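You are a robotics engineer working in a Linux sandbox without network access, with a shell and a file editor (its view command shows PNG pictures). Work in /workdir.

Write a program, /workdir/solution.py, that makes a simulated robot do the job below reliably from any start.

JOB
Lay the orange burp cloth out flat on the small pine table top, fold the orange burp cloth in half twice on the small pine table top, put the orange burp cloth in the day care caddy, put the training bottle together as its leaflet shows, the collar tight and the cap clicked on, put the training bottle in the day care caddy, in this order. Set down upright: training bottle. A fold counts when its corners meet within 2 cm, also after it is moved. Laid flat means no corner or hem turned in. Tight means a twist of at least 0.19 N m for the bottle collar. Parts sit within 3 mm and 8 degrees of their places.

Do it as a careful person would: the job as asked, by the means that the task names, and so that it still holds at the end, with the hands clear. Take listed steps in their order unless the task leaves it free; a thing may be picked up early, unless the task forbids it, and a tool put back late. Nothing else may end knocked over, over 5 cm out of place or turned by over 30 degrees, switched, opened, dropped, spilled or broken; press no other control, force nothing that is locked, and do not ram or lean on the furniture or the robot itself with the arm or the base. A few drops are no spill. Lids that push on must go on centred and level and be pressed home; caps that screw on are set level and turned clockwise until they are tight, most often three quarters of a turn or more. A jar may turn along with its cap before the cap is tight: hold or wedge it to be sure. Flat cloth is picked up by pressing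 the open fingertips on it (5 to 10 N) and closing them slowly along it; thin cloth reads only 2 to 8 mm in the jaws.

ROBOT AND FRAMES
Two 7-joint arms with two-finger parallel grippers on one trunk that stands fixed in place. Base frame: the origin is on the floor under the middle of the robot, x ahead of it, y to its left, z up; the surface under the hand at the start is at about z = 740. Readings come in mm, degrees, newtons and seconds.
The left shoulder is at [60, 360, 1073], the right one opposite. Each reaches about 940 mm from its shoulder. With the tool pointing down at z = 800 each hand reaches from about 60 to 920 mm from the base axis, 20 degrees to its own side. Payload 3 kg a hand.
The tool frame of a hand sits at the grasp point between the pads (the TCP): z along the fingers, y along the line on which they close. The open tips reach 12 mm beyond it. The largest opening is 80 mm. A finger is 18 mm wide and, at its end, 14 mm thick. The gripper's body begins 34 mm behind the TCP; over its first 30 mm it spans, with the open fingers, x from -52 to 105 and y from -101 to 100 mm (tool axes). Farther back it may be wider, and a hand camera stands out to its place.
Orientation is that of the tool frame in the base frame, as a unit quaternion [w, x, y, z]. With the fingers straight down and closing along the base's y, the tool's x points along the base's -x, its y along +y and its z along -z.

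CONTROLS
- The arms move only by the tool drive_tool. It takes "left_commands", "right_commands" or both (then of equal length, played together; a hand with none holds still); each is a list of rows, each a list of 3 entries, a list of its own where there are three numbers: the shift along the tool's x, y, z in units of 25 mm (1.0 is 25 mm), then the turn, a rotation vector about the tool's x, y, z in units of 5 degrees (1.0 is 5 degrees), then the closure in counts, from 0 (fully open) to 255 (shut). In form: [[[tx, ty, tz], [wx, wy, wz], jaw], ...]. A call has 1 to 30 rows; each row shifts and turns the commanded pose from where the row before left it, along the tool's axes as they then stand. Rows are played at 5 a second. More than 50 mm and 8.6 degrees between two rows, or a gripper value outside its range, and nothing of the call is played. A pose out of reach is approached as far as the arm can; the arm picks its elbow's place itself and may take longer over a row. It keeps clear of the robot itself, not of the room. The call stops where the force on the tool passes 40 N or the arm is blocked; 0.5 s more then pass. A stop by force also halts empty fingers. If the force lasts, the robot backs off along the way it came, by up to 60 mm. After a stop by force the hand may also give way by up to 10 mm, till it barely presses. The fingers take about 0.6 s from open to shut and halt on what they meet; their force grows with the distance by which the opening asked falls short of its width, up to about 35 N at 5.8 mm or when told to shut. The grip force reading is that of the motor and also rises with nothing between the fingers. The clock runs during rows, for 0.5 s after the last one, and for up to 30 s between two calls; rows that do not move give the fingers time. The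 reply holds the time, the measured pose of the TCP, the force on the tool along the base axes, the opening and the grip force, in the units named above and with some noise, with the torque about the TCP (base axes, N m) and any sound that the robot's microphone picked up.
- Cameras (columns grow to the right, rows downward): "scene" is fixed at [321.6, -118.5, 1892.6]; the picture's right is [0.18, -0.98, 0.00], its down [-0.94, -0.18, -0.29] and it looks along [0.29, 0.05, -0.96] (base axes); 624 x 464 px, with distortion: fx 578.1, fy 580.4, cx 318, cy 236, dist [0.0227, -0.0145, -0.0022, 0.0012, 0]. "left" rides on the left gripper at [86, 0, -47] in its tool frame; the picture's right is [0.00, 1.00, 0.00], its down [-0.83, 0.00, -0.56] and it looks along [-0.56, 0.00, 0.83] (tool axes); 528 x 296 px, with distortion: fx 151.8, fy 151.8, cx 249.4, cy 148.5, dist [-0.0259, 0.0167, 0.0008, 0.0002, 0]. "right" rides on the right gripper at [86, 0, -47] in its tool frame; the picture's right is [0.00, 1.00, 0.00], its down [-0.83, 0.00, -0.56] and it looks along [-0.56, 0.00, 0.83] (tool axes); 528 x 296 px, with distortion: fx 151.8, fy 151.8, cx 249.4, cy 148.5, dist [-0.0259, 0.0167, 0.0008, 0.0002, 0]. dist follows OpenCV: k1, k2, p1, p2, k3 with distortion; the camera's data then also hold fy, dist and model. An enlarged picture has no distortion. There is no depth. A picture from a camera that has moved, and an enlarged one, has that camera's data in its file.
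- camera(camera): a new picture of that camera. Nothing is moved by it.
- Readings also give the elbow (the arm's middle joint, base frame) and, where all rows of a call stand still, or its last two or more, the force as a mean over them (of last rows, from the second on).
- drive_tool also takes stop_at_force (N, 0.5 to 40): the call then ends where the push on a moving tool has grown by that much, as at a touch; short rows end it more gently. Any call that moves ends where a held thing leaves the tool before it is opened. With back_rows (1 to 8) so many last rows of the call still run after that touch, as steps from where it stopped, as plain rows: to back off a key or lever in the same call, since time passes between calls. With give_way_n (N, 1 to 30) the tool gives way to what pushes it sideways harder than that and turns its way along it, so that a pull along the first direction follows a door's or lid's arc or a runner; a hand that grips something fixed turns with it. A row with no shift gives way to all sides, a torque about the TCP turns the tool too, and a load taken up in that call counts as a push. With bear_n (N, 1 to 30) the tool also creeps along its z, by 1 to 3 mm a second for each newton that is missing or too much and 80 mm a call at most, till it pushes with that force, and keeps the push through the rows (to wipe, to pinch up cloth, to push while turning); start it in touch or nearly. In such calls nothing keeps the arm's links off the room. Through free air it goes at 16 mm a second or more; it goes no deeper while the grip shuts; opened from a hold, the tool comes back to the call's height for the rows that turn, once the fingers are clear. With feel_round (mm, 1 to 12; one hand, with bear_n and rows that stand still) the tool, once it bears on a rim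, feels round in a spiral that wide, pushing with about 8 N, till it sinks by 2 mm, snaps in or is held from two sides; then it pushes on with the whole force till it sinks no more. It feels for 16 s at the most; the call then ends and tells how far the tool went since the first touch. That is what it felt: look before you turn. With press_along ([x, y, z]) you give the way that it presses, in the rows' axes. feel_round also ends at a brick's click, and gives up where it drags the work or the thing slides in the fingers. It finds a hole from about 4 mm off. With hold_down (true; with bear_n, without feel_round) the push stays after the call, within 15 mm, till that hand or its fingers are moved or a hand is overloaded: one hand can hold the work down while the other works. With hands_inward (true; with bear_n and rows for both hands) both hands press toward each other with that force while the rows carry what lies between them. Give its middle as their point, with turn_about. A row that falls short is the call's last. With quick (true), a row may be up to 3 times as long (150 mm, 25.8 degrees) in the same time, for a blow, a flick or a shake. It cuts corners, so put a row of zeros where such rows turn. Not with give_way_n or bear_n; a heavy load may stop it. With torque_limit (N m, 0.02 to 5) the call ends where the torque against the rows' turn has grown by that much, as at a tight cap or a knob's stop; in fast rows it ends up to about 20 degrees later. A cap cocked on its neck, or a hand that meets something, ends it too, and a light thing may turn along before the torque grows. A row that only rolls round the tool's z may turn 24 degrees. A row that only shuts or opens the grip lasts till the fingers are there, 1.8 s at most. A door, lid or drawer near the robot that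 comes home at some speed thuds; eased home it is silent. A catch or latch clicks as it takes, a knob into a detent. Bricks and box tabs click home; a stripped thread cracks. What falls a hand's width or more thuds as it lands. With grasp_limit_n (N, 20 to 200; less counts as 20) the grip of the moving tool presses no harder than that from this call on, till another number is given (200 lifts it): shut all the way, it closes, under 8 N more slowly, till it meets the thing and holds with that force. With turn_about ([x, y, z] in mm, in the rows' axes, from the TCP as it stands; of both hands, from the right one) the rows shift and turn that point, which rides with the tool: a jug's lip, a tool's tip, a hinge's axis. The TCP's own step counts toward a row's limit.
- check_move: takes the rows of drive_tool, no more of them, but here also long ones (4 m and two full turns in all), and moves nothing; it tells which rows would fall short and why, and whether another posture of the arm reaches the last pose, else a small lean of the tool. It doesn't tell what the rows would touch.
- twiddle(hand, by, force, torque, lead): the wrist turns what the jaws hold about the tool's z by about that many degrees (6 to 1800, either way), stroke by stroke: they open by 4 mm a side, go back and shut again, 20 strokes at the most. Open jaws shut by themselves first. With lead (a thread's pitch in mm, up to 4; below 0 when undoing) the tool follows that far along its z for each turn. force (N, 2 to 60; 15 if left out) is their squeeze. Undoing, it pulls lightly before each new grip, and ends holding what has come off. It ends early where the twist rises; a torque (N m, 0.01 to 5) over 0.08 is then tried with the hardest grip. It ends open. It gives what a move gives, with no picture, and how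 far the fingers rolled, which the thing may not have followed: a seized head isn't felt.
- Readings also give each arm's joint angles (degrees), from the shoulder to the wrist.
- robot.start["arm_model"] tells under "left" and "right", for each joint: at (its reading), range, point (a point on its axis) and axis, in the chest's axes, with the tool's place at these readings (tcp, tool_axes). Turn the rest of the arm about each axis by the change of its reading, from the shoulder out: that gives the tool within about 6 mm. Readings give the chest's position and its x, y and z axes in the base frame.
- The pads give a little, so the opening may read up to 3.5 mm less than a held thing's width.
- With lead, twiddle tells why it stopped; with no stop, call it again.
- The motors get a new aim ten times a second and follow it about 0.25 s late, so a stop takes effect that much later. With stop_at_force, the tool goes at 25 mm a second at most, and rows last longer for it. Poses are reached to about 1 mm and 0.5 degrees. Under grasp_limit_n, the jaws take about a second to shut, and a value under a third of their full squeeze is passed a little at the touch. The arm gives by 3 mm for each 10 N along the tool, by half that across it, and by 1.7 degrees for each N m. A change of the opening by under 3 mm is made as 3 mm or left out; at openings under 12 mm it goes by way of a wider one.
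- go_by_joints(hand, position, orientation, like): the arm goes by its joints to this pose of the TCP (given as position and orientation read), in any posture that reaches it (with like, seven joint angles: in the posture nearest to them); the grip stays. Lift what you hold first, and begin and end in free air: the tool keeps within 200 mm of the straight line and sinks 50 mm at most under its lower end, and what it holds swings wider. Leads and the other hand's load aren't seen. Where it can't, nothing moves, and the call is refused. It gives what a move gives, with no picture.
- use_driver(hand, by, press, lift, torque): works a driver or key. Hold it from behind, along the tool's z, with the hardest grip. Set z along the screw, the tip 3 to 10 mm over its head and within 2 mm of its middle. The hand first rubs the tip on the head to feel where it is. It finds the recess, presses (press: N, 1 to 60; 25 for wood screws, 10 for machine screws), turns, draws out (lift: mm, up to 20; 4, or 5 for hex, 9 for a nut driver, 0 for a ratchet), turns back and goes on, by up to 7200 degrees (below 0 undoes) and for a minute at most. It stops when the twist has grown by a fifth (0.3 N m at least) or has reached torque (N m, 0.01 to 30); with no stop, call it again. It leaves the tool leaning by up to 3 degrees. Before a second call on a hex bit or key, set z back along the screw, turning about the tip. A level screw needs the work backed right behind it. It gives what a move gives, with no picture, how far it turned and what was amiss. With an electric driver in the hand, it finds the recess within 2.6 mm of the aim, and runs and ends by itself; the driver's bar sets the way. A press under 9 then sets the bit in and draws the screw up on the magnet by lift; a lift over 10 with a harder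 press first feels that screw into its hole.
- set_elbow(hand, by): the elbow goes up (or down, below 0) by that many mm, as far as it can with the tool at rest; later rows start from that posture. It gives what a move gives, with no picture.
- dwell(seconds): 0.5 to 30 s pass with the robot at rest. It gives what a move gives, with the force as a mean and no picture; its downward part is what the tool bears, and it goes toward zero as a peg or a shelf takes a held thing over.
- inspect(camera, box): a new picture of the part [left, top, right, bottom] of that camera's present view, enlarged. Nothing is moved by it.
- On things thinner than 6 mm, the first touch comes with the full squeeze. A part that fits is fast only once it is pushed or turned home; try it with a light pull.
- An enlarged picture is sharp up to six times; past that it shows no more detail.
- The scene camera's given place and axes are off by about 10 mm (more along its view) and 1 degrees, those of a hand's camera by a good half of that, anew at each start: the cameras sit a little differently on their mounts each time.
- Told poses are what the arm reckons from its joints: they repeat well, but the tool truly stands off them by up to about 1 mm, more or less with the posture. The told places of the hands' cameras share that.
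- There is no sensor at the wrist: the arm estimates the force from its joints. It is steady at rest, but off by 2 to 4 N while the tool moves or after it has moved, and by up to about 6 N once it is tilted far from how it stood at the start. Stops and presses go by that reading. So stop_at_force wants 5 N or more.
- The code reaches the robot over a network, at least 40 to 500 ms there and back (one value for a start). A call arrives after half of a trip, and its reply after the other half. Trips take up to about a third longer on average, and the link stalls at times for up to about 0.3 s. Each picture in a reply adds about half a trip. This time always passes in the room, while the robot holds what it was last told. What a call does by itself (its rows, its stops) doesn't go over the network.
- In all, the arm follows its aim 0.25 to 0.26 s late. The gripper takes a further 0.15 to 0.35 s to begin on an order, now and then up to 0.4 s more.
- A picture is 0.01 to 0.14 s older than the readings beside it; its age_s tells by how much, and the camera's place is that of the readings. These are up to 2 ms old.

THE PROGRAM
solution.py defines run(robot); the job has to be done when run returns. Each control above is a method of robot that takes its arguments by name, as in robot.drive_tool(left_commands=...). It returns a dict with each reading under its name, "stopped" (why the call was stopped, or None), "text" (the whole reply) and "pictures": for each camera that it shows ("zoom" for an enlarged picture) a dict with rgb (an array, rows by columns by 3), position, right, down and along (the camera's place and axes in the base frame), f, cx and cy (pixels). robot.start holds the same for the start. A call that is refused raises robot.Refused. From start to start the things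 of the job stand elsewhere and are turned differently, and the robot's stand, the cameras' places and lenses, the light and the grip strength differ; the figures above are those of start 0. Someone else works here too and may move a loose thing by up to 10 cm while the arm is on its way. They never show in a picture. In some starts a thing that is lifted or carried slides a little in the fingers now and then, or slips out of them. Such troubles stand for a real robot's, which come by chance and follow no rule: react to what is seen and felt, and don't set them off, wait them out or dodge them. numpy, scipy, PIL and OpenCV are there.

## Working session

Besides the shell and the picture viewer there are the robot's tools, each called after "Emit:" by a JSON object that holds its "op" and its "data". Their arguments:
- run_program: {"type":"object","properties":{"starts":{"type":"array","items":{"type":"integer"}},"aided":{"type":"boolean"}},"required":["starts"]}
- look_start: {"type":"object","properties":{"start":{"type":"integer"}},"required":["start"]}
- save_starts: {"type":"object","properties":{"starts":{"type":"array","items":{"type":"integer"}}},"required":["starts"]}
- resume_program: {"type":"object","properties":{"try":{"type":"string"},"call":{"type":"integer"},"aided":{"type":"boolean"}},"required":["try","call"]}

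Start 0 reads:
time: 0.0
left_position: [513.3, 231.3, 1077.0]
left_orientation: [0.0, 0.0, 1.0, 0.0]
left_force: [0.0, 0.0, 0.0]
left_ft_torque: [0.0, 0.0, 0.0]
left_width: 80.0
left_grasp_force: 0.0
left_joint angles: [9.0, -13.3, 6.5, 132.4, 1.7, 60.8, 14.5]
left_elbow: [65.0, 349.9, 1399.0]
right_position: [593.5, -281.9, 1034.5]
right_orientation: [-0.001, -0.001, 1.0, 0.0]
right_force: [0.0, 0.0, 0.0]
right_ft_torque: [0.0, 0.0, 0.0]
right_width: 80.0
right_grasp_force: 0.0
right_joint angles: [5.7, 0.8, 2.6, 123.2, 0.0, 56.1, 8.2]
right_elbow: [145.9, -348.0, 1388.0]
chest position: [0.0, -0.0, 1073.0]
chest axes: [[1.0, 0.0004, 0.0], [-0.0004, 1.0, 0.0], [0.0, 0.0, 1.0]]
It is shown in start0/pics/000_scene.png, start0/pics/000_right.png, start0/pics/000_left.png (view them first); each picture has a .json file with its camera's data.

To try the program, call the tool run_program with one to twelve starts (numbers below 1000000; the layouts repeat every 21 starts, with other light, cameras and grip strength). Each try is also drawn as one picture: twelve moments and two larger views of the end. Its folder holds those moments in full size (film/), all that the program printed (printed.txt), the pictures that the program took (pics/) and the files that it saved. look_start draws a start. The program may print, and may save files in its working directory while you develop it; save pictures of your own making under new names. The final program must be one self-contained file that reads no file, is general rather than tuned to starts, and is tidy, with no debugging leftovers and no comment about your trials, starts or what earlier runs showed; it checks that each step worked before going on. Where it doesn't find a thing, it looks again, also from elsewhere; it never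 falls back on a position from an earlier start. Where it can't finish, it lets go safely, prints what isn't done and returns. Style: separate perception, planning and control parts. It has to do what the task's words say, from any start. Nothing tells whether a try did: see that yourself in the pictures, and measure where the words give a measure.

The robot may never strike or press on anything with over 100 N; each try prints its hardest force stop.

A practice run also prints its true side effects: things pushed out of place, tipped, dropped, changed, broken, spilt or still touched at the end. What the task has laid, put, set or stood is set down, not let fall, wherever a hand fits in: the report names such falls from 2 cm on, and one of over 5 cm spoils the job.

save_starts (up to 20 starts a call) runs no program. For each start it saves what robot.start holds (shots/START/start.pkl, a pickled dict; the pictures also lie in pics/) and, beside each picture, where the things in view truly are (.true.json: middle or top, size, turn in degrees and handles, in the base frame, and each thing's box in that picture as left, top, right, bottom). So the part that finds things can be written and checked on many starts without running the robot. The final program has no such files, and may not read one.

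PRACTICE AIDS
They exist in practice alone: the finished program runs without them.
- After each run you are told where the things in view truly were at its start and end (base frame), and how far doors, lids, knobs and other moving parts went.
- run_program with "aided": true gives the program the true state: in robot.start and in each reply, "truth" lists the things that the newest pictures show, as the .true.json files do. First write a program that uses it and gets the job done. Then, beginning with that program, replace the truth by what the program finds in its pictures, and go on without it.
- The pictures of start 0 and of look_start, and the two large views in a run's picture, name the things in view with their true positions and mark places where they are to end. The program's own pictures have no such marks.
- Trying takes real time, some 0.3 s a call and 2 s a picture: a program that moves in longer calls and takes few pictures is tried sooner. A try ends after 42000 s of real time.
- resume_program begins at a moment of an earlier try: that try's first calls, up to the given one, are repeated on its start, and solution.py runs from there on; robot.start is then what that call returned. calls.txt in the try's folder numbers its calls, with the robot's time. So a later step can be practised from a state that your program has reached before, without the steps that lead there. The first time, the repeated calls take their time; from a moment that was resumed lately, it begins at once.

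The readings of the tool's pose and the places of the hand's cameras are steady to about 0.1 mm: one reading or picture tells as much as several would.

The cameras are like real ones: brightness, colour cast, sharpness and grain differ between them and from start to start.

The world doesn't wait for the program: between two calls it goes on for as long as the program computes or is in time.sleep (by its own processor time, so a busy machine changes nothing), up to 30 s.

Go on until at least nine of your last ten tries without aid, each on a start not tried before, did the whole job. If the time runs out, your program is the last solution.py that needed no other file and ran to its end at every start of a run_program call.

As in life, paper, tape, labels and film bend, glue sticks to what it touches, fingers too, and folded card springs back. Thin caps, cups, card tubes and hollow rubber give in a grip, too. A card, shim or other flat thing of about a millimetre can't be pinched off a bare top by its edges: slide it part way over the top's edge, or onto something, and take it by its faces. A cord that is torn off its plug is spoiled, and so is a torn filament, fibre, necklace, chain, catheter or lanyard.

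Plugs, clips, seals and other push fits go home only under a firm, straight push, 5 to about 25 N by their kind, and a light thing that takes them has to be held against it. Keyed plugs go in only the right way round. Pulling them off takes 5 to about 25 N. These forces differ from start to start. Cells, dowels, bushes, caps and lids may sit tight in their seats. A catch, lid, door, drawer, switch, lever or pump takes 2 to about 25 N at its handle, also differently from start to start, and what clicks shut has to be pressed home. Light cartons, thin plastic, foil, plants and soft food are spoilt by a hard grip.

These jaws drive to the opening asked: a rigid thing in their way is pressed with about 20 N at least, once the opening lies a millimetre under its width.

```bash
cd /workdir; ls -laR . | head -50; for f in start0/pics/*.json; do echo $f; cat $f; echo; done; nproc; free -g; python3 -c "import cv2, scipy, numpy; print(cv2.__version__, scipy.__version__, numpy.__version__)"; python3 --version
```

```text
.:
total 16
drwxr-xr-x  4 agent agent 4096 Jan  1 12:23 .
drwxr-xr-x 22 root  root  4096 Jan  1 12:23 ..
drwxr-xr-x  2 agent agent 4096 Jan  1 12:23 pics
drwxr-xr-x  3 agent agent 4096 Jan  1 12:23 start0

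./pics:
total 8
drwxr-xr-x 2 agent agent 4096 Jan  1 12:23 .
drwxr-xr-x 4 agent agent 4096 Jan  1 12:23 ..

./start0:
total 12
drwxr-xr-x 3 agent agent 4096 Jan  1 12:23 .
drwxr-xr-x 4 agent agent 4096 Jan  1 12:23 ..
drwxr-xr-x 2 agent agent 4096 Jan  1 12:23 pics

./start0/pics:
total 908
drwxr-xr-x 2 agent agent   4096 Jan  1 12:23 .
drwxr-xr-x 3 agent agent   4096 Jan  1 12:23 ..
-rw-r--r-- 1 agent agent    272 Jan  1  1970 000_left.json
-rw-r--r-- 1 agent agent 227027 Jan  1  1970 000_left.png
-rw-r--r-- 1 agent agent    271 Jan  1  1970 000_right.json
-rw-r--r-- 1 agent agent 222499 Jan  1  1970 000_right.png
-rw-r--r-- 1 agent agent    273 Jan  1  1970 000_scene.json
-rw-r--r-- 1 agent agent 451125 Jan  1  1970 000_scene.png
start0/pics/000_left.json
{"position": [426.8, 230.0, 1123.7], "right": [-0.0014, 1.0, -0.0003], "down": [0.8272, 0.0013, 0.5618], "along": [0.5618, 0.0005, -0.8272], "f": 151.8, "cx": 249.4, "cy": 148.5, "fy": 151.8, "dist": [-0.0259, 0.0167, 0.0008, 0.0002, 0], "model": "radial", "age_s": 0.015}
start0/pics/000_right.json
{"position": [507.5, -282.6, 1081.8], "right": [-0.0031, 1.0, -0.0007], "down": [0.8278, 0.0029, 0.561], "along": [0.561, 0.0012, -0.8279], "f": 151.8, "cx": 249.4, "cy": 148.5, "fy": 151.8, "dist": [-0.0259, 0.0167, 0.0008, 0.0002, 0], "model": "radial", "age_s": 0.038}
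start0/pics/000_scene.json
{"position": [321.6, -118.5, 1892.6], "right": [0.1833, -0.9831, 0.0], "down": [-0.9393, -0.1751, -0.295], "along": [0.29, 0.0541, -0.9555], "f": 578.1, "cx": 318.0, "cy": 236.0, "fy": 580.4, "dist": [0.0227, -0.0145, -0.0022, 0.0012, 0], "model": "radial", "age_s": 0.047}
2
               total        used        free      shared  buff/cache   available
Mem:               3           0           3           0           0           3
Swap:              0           0           0
4.12.0 1.16.1 2.3.5
Python 3.13.15
```

View /workdir/start0/pics/000_scene.png

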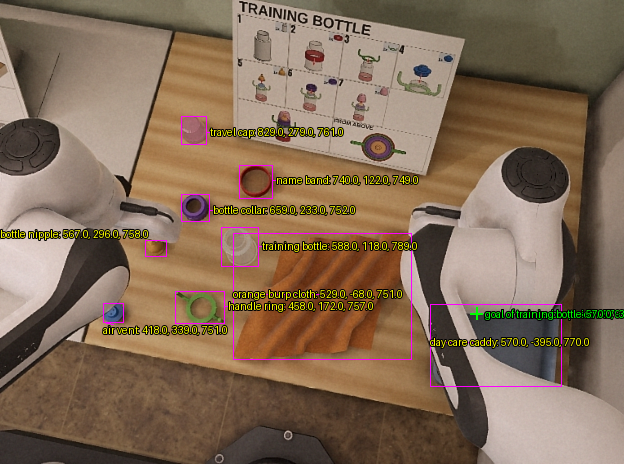

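View /workdir/start0/pics/000_right.png

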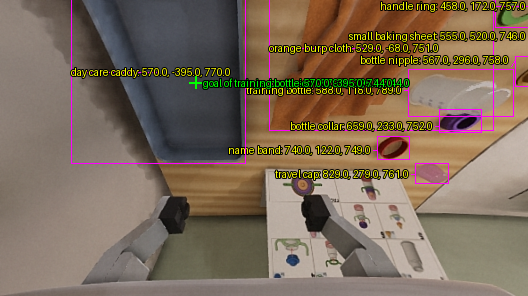

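View /workdir/start0/pics/000_left.png

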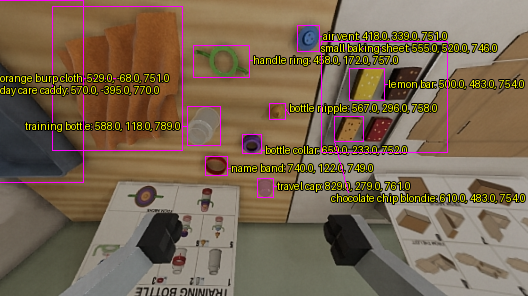

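Emit:
{"op": "save_starts", "data": {"starts": [0,1,2,3,4,5,6,7,8,9,10,11,12,13,14,15,16,17,18,19]}}

```text
shots/0: start.pkl, pics/000_scene.true.json, pics/000_right.true.json, pics/000_left.true.json
shots/1: start.pkl, pics/000_scene.true.json, pics/000_right.true.json, pics/000_left.true.json
shots/2: start.pkl, pics/000_scene.true.json, pics/000_right.true.json, pics/000_left.true.json
shots/3: start.pkl, pics/000_scene.true.json, pics/000_right.true.json, pics/000_left.true.json
shots/4: start.pkl, pics/000_scene.true.json, pics/000_right.true.json, pics/000_left.true.json
shots/5: start.pkl, pics/000_scene.true.json, pics/000_right.true.json, pics/000_left.true.json
shots/6: start.pkl, pics/000_scene.true.json, pics/000_right.true.json, pics/000_left.true.json
shots/7: start.pkl, pics/000_scene.true.json, pics/000_right.true.json, pics/000_left.true.json
shots/8: start.pkl, pics/000_scene.true.json, pics/000_right.true.json, pics/000_left.true.json
shots/9: start.pkl, pics/000_scene.true.json, pics/000_right.true.json, pics/000_left.true.json
shots/10: start.pkl, pics/000_scene.true.json, pics/000_right.true.json, pics/000_left.true.json
shots/11: start.pkl, pics/000_scene.true.json, pics/000_right.true.json, pics/000_left.true.json
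shots/12: start.pkl, pics/000_scene.true.json, pics/000_right.true.json, pics/000_left.true.json
shots/13: start.pkl, pics/000_scene.true.json, pics/000_right.true.json, pics/000_left.true.json
shots/14: start.pkl, pics/000_scene.true.json, pics/000_right.true.json, pics/000_left.true.json
shots/15: start.pkl, pics/000_scene.true.json, pics/000_right.true.json, pics/000_left.true.json
shots/16: start.pkl, pics/000_scene.true.json, pics/000_right.true.json, pics/000_left.true.json
shots/17: start.pkl, pics/000_scene.true.json, pics/000_right.true.json, pics/000_left.true.json
shots/18: start.pkl, pics/000_scene.true.json, pics/000_right.true.json, pics/000_left.true.json
shots/19: start.pkl, pics/000_scene.true.json, pics/000_right.true.json, pics/000_left.true.json
```

Emit:
{"op": "save_starts", "data": {"starts": [20,21,22,23]}}

```text
shots/20: start.pkl, pics/000_scene.true.json, pics/000_right.true.json, pics/000_left.true.json
shots/21: start.pkl, pics/000_scene.true.json, pics/000_right.true.json, pics/000_left.true.json
shots/22: start.pkl, pics/000_scene.true.json, pics/000_right.true.json, pics/000_left.true.json
shots/23: start.pkl, pics/000_scene.true.json, pics/000_right.true.json, pics/000_left.true.json
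```

```bash
cd /workdir; ls shots shots/0 shots/0/pics; cat shots/0/pics/000_scene.true.json; echo; python3 -c "
import pickle
d=pickle.load(open('shots/0/start.pkl','rb'))
for k,v in d.items():
    if k=='pictures':
        for c,p in v.items(): print(c,{a:(b.shape if hasattr(b,'shape') else b) for a,b in p.items()})
    else: print(k,repr(v))
"
```

```text
shots:
0
1
10
11
12
13
14
15
16
17
18
19
2
20
21
22
23
3
4
5
6
7
8
9

shots/0:
pics
start.pkl

shots/0/pics:
000_left.json
000_left.png
000_left.true.json
000_right.json
000_right.png
000_right.true.json
000_scene.json
000_scene.png
000_scene.true.json
{"time_s": 0.0, "things": [{"name": "orange burp cloth", "centre": [529.0, -68.0, 751.0], "corners": [[379.0, 89.0, 742.0], [441.0, -174.0, 741.0], [679.0, -225.0, 745.0], [620.0, 39.0, 741.0]], "top_z": 777.0, "own_corners": [[441.0, -174.0, 741.0], [679.0, -225.0, 745.0], [620.0, 39.0, 741.0], [379.0, 89.0, 742.0]], "lies_open": 0.6, "box": [233, 233, 411, 359]}, {"name": "small pine table top", "top": [710.0, -82.0, 740.0], "size": [925.0, 710.0], "yaw": 90.0}, {"name": "day caddy", "top": [570.0, -395.0, 744.0], "size": [202.0, 332.0], "yaw": -90.0}, {"name": "training bottle", "centre": [588.0, 118.0, 789.0], "size": [64.0, 64.0, 98.0], "yaw": 34.0, "tilt": 0, "foot_top_z": [740.0, 838.0], "box": [221, 227, 258, 266]}, {"name": "name band", "centre": [740.0, 122.0, 749.0], "size": [65.0, 65.0, 18.0], "yaw": 53.0, "tilt": 0, "foot_top_z": [740.0, 758.0], "box": [239, 165, 272, 198]}, {"name": "handle ring", "centre": [458.0, 172.0, 757.0], "size": [115.0, 60.0, 34.0], "yaw": 69.0, "tilt": 0, "foot_top_z": [740.0, 774.0], "box": [175, 291, 224, 323]}, {"name": "air vent", "centre": [418.0, 339.0, 751.0], "size": [41.0, 41.0, 22.0], "yaw": -42.0, "tilt": 0, "foot_top_z":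 [740.0, 762.0], "box": [103, 303, 123, 322]}, {"name": "bottle nipple", "centre": [567.0, 296.0, 758.0], "size": [41.0, 41.0, 37.0], "yaw": 58.0, "tilt": 0, "foot_top_z": [740.0, 777.0], "box": [145, 240, 166, 256]}, {"name": "bottle collar", "centre": [659.0, 233.0, 752.0], "size": [54.0, 54.0, 24.0], "yaw": 110.0, "tilt": 0, "foot_top_z": [740.0, 764.0], "box": [181, 194, 209, 221]}, {"name": "travel cap", "centre": [829.0, 279.0, 761.0], "size": [53.0, 53.0, 43.0], "yaw": -152.0, "tilt": 0, "foot_top_z": [740.0, 783.0], "box": [181, 116, 206, 144]}, {"name": "day care caddy", "centre": [570.0, -395.0, 770.0], "size": [210.0, 340.0, 60.0], "yaw": -90.0, "tilt": 0, "foot_top_z": [740.0, 800.0], "box": [430, 304, 561, 386]}, {"name": "lemon bar", "centre": [500.0, 483.0, 754.0], "size": [42.0, 64.0, 20.0], "yaw": -89.0, "tilt": 0, "foot_top_z": [744.0, 764.0]}, {"name": "chocolate chip blondie", "centre": [610.0, 483.0, 754.0], "size": [42.0, 64.0, 20.0], "yaw": -93.0, "tilt": 0, "foot_top_z": [744.0, 764.0]}, {"name": "small baking sheet", "centre": [555.0, 520.0, 746.0], "size": [170.0, 250.0, 12.0], "yaw": -90.0, "tilt": 0, "foot_top_z": [740.0, 752.0]}]}
stopped None
text 'time: 0.0\nleft_position: [513.3, 231.3, 1077.0]\nleft_orientation: [0.0, 0.0, 1.0, 0.0]\nleft_force: [0.0, 0.0, 0.0]\nleft_ft_torque: [0.0, 0.0, 0.0]\nleft_width: 80.0\nleft_grasp_force: 0.0\nleft_joint angles: [9.0, -13.3, 6.5, 132.4, 1.7, 60.8, 14.5]\nleft_elbow: [65.0, 349.9, 1399.0]\nright_position: [593.5, -281.9, 1034.5]\nright_orientation: [-0.001, -0.001, 1.0, 0.0]\nright_force: [0.0, 0.0, 0.0]\nright_ft_torque: [0.0, 0.0, 0.0]\nright_width: 80.0\nright_grasp_force: 0.0\nright_joint angles: [5.7, 0.8, 2.6, 123.2, 0.0, 56.1, 8.2]\nright_elbow: [145.9, -348.0, 1388.0]\nchest position: [0.0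, -0.0, 1073.0]\nchest axes: [[1.0, 0.0004, 0.0], [-0.0004, 1.0, 0.0], [0.0, 0.0, 1.0]]'
time 0.0
left_position [513.3, 231.3, 1077.0]
left_orientation [0.0, 0.0, 1.0, 0.0]
left_force [0.0, 0.0, 0.0]
left_ft_torque [0.0, 0.0, 0.0]
left_width 80.0
left_grasp_force 0.0
left_joint angles [9.0, -13.3, 6.5, 132.4, 1.7, 60.8, 14.5]
left_elbow [65.0, 349.9, 1399.0]
right_position [593.5, -281.9, 1034.5]
right_orientation [-0.001, -0.001, 1.0, 0.0]
right_force [0.0, 0.0, 0.0]
right_ft_torque [0.0, 0.0, 0.0]
right_width 80.0
right_grasp_force 0.0
right_joint angles [5.7, 0.8, 2.6, 123.2, 0.0, 56.1, 8.2]
right_elbow [145.9, -348.0, 1388.0]
chest position [0.0, -0.0, 1073.0]
chest axes [[1.0, 0.0004, 0.0], [-0.0004, 1.0, 0.0], [0.0, 0.0, 1.0]]
scene {'position': (3,), 'right': (3,), 'down': (3,), 'along': (3,), 'f': 578.1, 'cx': 318.0, 'cy': 236.0, 'fy': 580.4, 'dist': (5,), 'model': 'radial', 'age_s': 0.047, 'rgb': (464, 624, 3)}
right {'position': (3,), 'right': (3,), 'down': (3,), 'along': (3,), 'f': 151.8, 'cx': 249.4, 'cy': 148.5, 'fy': 151.8, 'dist': (5,), 'model': 'radial', 'age_s': 0.038, 'rgb': (296, 528, 3)}
left {'position': (3,), 'right': (3,), 'down': (3,), 'along': (3,), 'f': 151.8, 'cx': 249.4, 'cy': 148.5, 'fy': 151.8, 'dist': (5,), 'model': 'radial', 'age_s': 0.015, 'rgb': (296, 528, 3)}
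arm_model {'left': {'at': [9.03, -13.29, 6.5, 132.41, 1.7, 60.82, 14.55], 'range': [[-164.0, 164.0], [-99.0, 99.0], [-164.0, 164.0], [6.0, 174.0], [-164.0, 164.0], [-33.0, 179.0], [-209.0, 119.0]], 'point': [[60.0, 360.0, 0.0], [60.0, 360.0, 0.0], [-11.7, 371.4, 307.5], [65.6, 349.7, 326.4], [428.4, 253.1, 211.0], [428.4, 253.1, 211.0], [513.6, 231.1, 104.0]], 'axis': [[0.0, 0.0, -1.0], [0.157, 0.9876, 0.0], [0.2269, -0.0361, -0.9732], [0.2648, 0.964, 0.026], [-0.845, 0.2189, 0.4878], [0.2508, 0.968, 0.0], [0.0004, -0.0001, 1.0]], 'slides': [False, False, False, False, False, False, False], 'tcp': [513.5, 231.1, 4.0], 'tool_axes': [[-1.0, -0.0003, 0.0004], [-0.0003, 1.0, 0.0001], [-0.0004, 0.0001, -1.0]]}, 'right': {'at': [5.71, 0.77, 2.6, 123.21, -0.04, 56.1, 8.21], 'range': [[-164.0, 164.0], [-99.0, 99.0], [-164.0, 164.0], [6.0, 174.0], [-164.0, 164.0], [-33.0, 179.0], [-209.0, 119.0]], 'point': [[60.0, -360.0, 0.0], [60.0, -360.0, 0.0], [64.3, -359.6, 316.0], [145.9, -347.7, 314.9], [506.6, -294.9, 168.6], [506.6, -294.9, 168.6], [593.5, -282.2, 61.5]], 'axis': [[0.0, 0.0, 1.0], [-0.0995, 0.995, 0.0], [0.0135, 0.0013, 0.9999], [-0.1445, 0.9895, 0.0006], [0.8204, 0.1201, -0.559], [-0.1448, 0.9895, 0.0001], [-0.0015, -0.0001, -1.0]], 'slides': [False, False, False, False, False, False, False], 'tcp': [593.3, -282.2, -38.5], 'tool_axes': [[-1.0, -0.0021, 0.0015], [-0.0021, 1.0, -0.0001], [-0.0015, -0.0001, -1.0]]}}
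```

```bash
cd /workdir; mkdir -p dev view; python3 - <<'E'
import json,pickle,numpy as np,cv2
ims=[]
for s in range(24):
    t=json.load(open(f'shots/{s}/pics/000_scene.true.json'))
    d=pickle.load(open(f'shots/{s}/start.pkl','rb'))
    print('==',s,d['left_position'],d['right_position'],d['pictures']['scene']['position'], d['chest position'])
    for th in t['things']:
        if th['name']=='orange burp cloth' or 'cloth' in th['name']:
            c=np.array(th['own_corners']); print('  ',th['name'],th['centre'],c.tolist(),th['top_z'],th['lies_open'],np.round(np.linalg.norm(c-np.roll(c,1,0),axis=1)))
        elif 'top' in th: print('  ',th['name'],th['top'],th['size'],th['yaw'])
    print('  ',[(th['name'],[int(x) for x in th['centre']],[int(x) for x in th['size']],int(th['yaw'])) for th in t['things'] if 'size' in th and 'centre' in th])
    im=d['pictures']['scene']['rgb'][...,::-1].copy(); cv2.putText(im,str(s),(5,25),0,1,(0,255,255),2); ims.append(im)
    if s==5: break
E
```

```text
== 0 [513.3, 231.3, 1077.0] [593.5, -281.9, 1034.5] [ 321.6 -118.5 1892.6] [0.0, -0.0, 1073.0]
   orange burp cloth [529.0, -68.0, 751.0] [[441.0, -174.0, 741.0], [679.0, -225.0, 745.0], [620.0, 39.0, 741.0], [379.0, 89.0, 742.0]] 777.0 0.6 [270. 243. 271. 246.]
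   small pine table top [710.0, -82.0, 740.0] [925.0, 710.0] 90.0
   day caddy [570.0, -395.0, 744.0] [202.0, 332.0] -90.0
   [('training bottle', [588, 118, 789], [64, 64, 98], 34), ('name band', [740, 122, 749], [65, 65, 18], 53), ('handle ring', [458, 172, 757], [115, 60, 34], 69), ('air vent', [418, 339, 751], [41, 41, 22], -42), ('bottle nipple', [567, 296, 758], [41, 41, 37], 58), ('bottle collar', [659, 233, 752], [54, 54, 24], 110), ('travel cap', [829, 279, 761], [53, 53, 43], -152), ('day care caddy', [570, -395, 770], [210, 340, 60], -90), ('lemon bar', [500, 483, 754], [42, 64, 20], -89), ('chocolate chip blondie', [610, 483, 754], [42, 64, 20], -93), ('small baking sheet', [555, 520, 746], [170, 250, 12], -90)]
== 1 [605.0, 311.1, 1113.9] [601.9, -186.5, 1026.1] [ 334.9 1250.1 1169. ] [0.0, -0.1, 1073.1]
   orange burp cloth [664.0, -87.0, 751.0] [[559.0, -175.0, 741.0], [785.0, -267.0, 745.0], [772.0, 3.0, 741.0], [542.0, 93.0, 742.0]] 776.0 0.6 [269. 244. 270. 247.]
   small pine table top [760.0, -82.0, 740.0] [925.0, 710.0] 90.0
   day caddy [620.0, -395.0, 744.0] [202.0, 332.0] -90.0
   [('training bottle', [644, 123, 789], [64, 64, 98], -90), ('name band', [821, 211, 749], [65, 65, 18], -139), ('handle ring', [440, 296, 757], [115, 60, 34], -94), ('air vent', [556, 187, 751], [41, 41, 22], -126), ('bottle nipple', [464, 176, 758], [41, 41, 37], -54), ('bottle collar', [561, 299, 752], [54, 54, 24], -146), ('travel cap', [712, 297, 761], [53, 53, 43], -85), ('day care caddy', [620, -395, 770], [210, 340, 60], -90), ('chocolate chip blondie', [660, 483, 754], [42, 64, 20], -93), ('lemon bar', [550, 483, 754], [42, 64, 20], -89), ('bottle leaflet', [953, -76, 873], [420, 193, 265], -96), ('small baking sheet', [605, 520, 746], [170, 250, 12], -90), ('raspberry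 bar', [660, 558, 754], [42, 64, 20], -91)]
== 2 [332.2, 679.5, 1038.0] [533.7, -186.1, 1018.7] [ 145.3  575.3 1813.8] [0.1, 0.0, 1073.0]
   orange burp cloth [690.0, 0.0, 751.0] [[612.0, -114.0, 741.0], [858.0, -138.0, 746.0], [768.0, 117.0, 741.0], [522.0, 138.0, 742.0]] 776.0 0.6 [268. 247. 270. 247.]
   small pine table top [810.0, -32.0, 740.0] [925.0, 710.0] 90.0
   day caddy [670.0, -345.0, 744.0] [202.0, 332.0] -90.0
   [('training bottle', [731, 284, 789], [64, 64, 98], -76), ('name band', [779, 174, 749], [65, 65, 18], -108), ('handle ring', [498, 272, 757], [115, 60, 34], -50), ('air vent', [686, 387, 751], [41, 41, 22], -135), ('bottle nipple', [822, 292, 758], [41, 41, 37], -51), ('bottle collar', [635, 176, 752], [54, 54, 24], 114), ('travel cap', [545, 410, 761], [53, 53, 43], -78), ('day care caddy', [670, -345, 770], [210, 340, 60], -90), ('fudge brownie', [600, 608, 754], [42, 64, 20], -87), ('lemon bar', [600, 533, 754], [42, 64, 20], -89)]
== 3 [513.7, 247.0, 1020.3] [476.7, -210.1, 1121.0] [-954.6 2128.6 1829.5] [0.0, -0.1, 1072.9]
   orange burp cloth [606.0, -146.0, 751.0] [[528.0, -259.0, 741.0], [770.0, -289.0, 746.0], [686.0, -31.0, 741.0], [441.0, -4.0, 742.0]] 776.0 0.6 [269. 244. 271. 246.]
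   small pine table top [710.0, -133.0, 740.0] [925.0, 710.0] 90.0
   day caddy [570.0, -445.0, 744.0] [202.0, 332.0] -90.0
   [('training bottle', [756, 320, 789], [64, 64, 98], 176), ('name band', [693, 62, 749], [65, 65, 18], -1), ('handle ring', [422, 105, 757], [115, 60, 34], 21), ('air vent', [541, 259, 751], [41, 41, 22], 96), ('bottle nipple', [579, 53, 758], [41, 41, 37], 32), ('bottle collar', [608, 163, 752], [54, 54, 24], 122), ('travel cap', [701, 217, 761], [53, 53, 43], -115), ('lemon bar', [500, 432, 754], [42, 64, 20], -89), ('chocolate chip blondie', [610, 432, 754], [42, 64, 20], -93), ('small baking sheet', [555, 470, 746], [170, 250, 12], -90), ('fudge brownie', [500, 507, 754], [42, 64, 20], -87), ('raspberry bar', [610, 507, 754], [42, 64, 20], -91), ('day care caddy', [570, -445, 770], [210, 340, 60], -90)]
== 4 [526.6, 256.0, 1101.5] [612.9, -252.2, 1085.5] [ -15.1 1177.9 2026. ] [-0.1, -0.0, 1073.0]
   orange burp cloth [623.0, -40.0, 751.0] [[555.0, -160.0, 741.0], [800.0, -166.0, 746.0], [693.0, 82.0, 741.0], [446.0, 86.0, 742.0]] 777.0 0.61 [269. 245. 270. 247.]
   small pine table top [760.0, -32.0, 740.0] [925.0, 710.0] 90.0
   day caddy [620.0, -345.0, 744.0] [202.0, 332.0] -90.0
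   [('training bottle', [842, 304, 789], [64, 64, 98], -81), ('name band', [763, 166, 749], [65, 65, 18], 35), ('handle ring', [642, 328, 757], [115, 60, 34], -68), ('air vent', [482, 307, 751], [41, 41, 22], 101), ('bottle nipple', [440, 165, 758], [41, 41, 37], -83), ('bottle collar', [658, 170, 752], [54, 54, 24], 126), ('travel cap', [746, 332, 761], [53, 53, 43], -84), ('day care caddy', [620, -345, 770], [210, 340, 60], -90), ('lemon bar', [550, 533, 754], [42, 64, 20], -89)]
== 5 [611.2, 264.4, 1085.9] [550.7, -186.8, 1114.1] [ 225.1 -119.3 1917.7] [0.1, 0.2, 1073.0]
   orange burp cloth [485.0, -97.0, 751.0] [[389.0, -194.0, 741.0], [624.0, -265.0, 746.0], [583.0, 4.0, 741.0], [345.0, 69.0, 742.0]] 776.0 0.61 [267. 246. 272. 247.]
   small pine table top [610.0, -82.0, 740.0] [925.0, 710.0] 90.0
   day caddy [470.0, -395.0, 744.0] [202.0, 332.0] -90.0
   [('training bottle', [489, 293, 789], [64, 64, 98], 127), ('name band', [617, 69, 749], [65, 65, 18], -101), ('handle ring', [346, 198, 757], [115, 60, 34], -93), ('air vent', [348, 321, 751], [41, 41, 22], 83), ('bottle nipple', [476, 174, 758], [41, 41, 37], 34), ('bottle collar', [698, 290, 752], [54, 54, 24], -43), ('travel cap', [695, 205, 761], [53, 53, 43], -86), ('chocolate chip blondie', [510, 483, 754], [42, 64, 20], -93), ('day care caddy', [470, -395, 770], [210, 340, 60], -90), ('bottle leaflet', [849, 17, 873], [420, 193, 265], -88)]
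```

```bash
cd /workdir; python3 - <<'E'
import json,pickle,numpy as np,cv2
ims=[]
for s in range(24):
    d=pickle.load(open(f'shots/{s}/start.pkl','rb'))
    im=d['pictures']['scene']['rgb'][...,::-1].copy(); cv2.putText(im,str(s),(5,25),0,1,(0,255,255),2); ims.append(im)
for k in range(2):
    cv2.imwrite(f'view/m{k}.jpg',np.vstack([np.hstack(ims[k*12+r*3:k*12+r*3+3]) for r in range(4)]))
E
```

```text
(no output)
```

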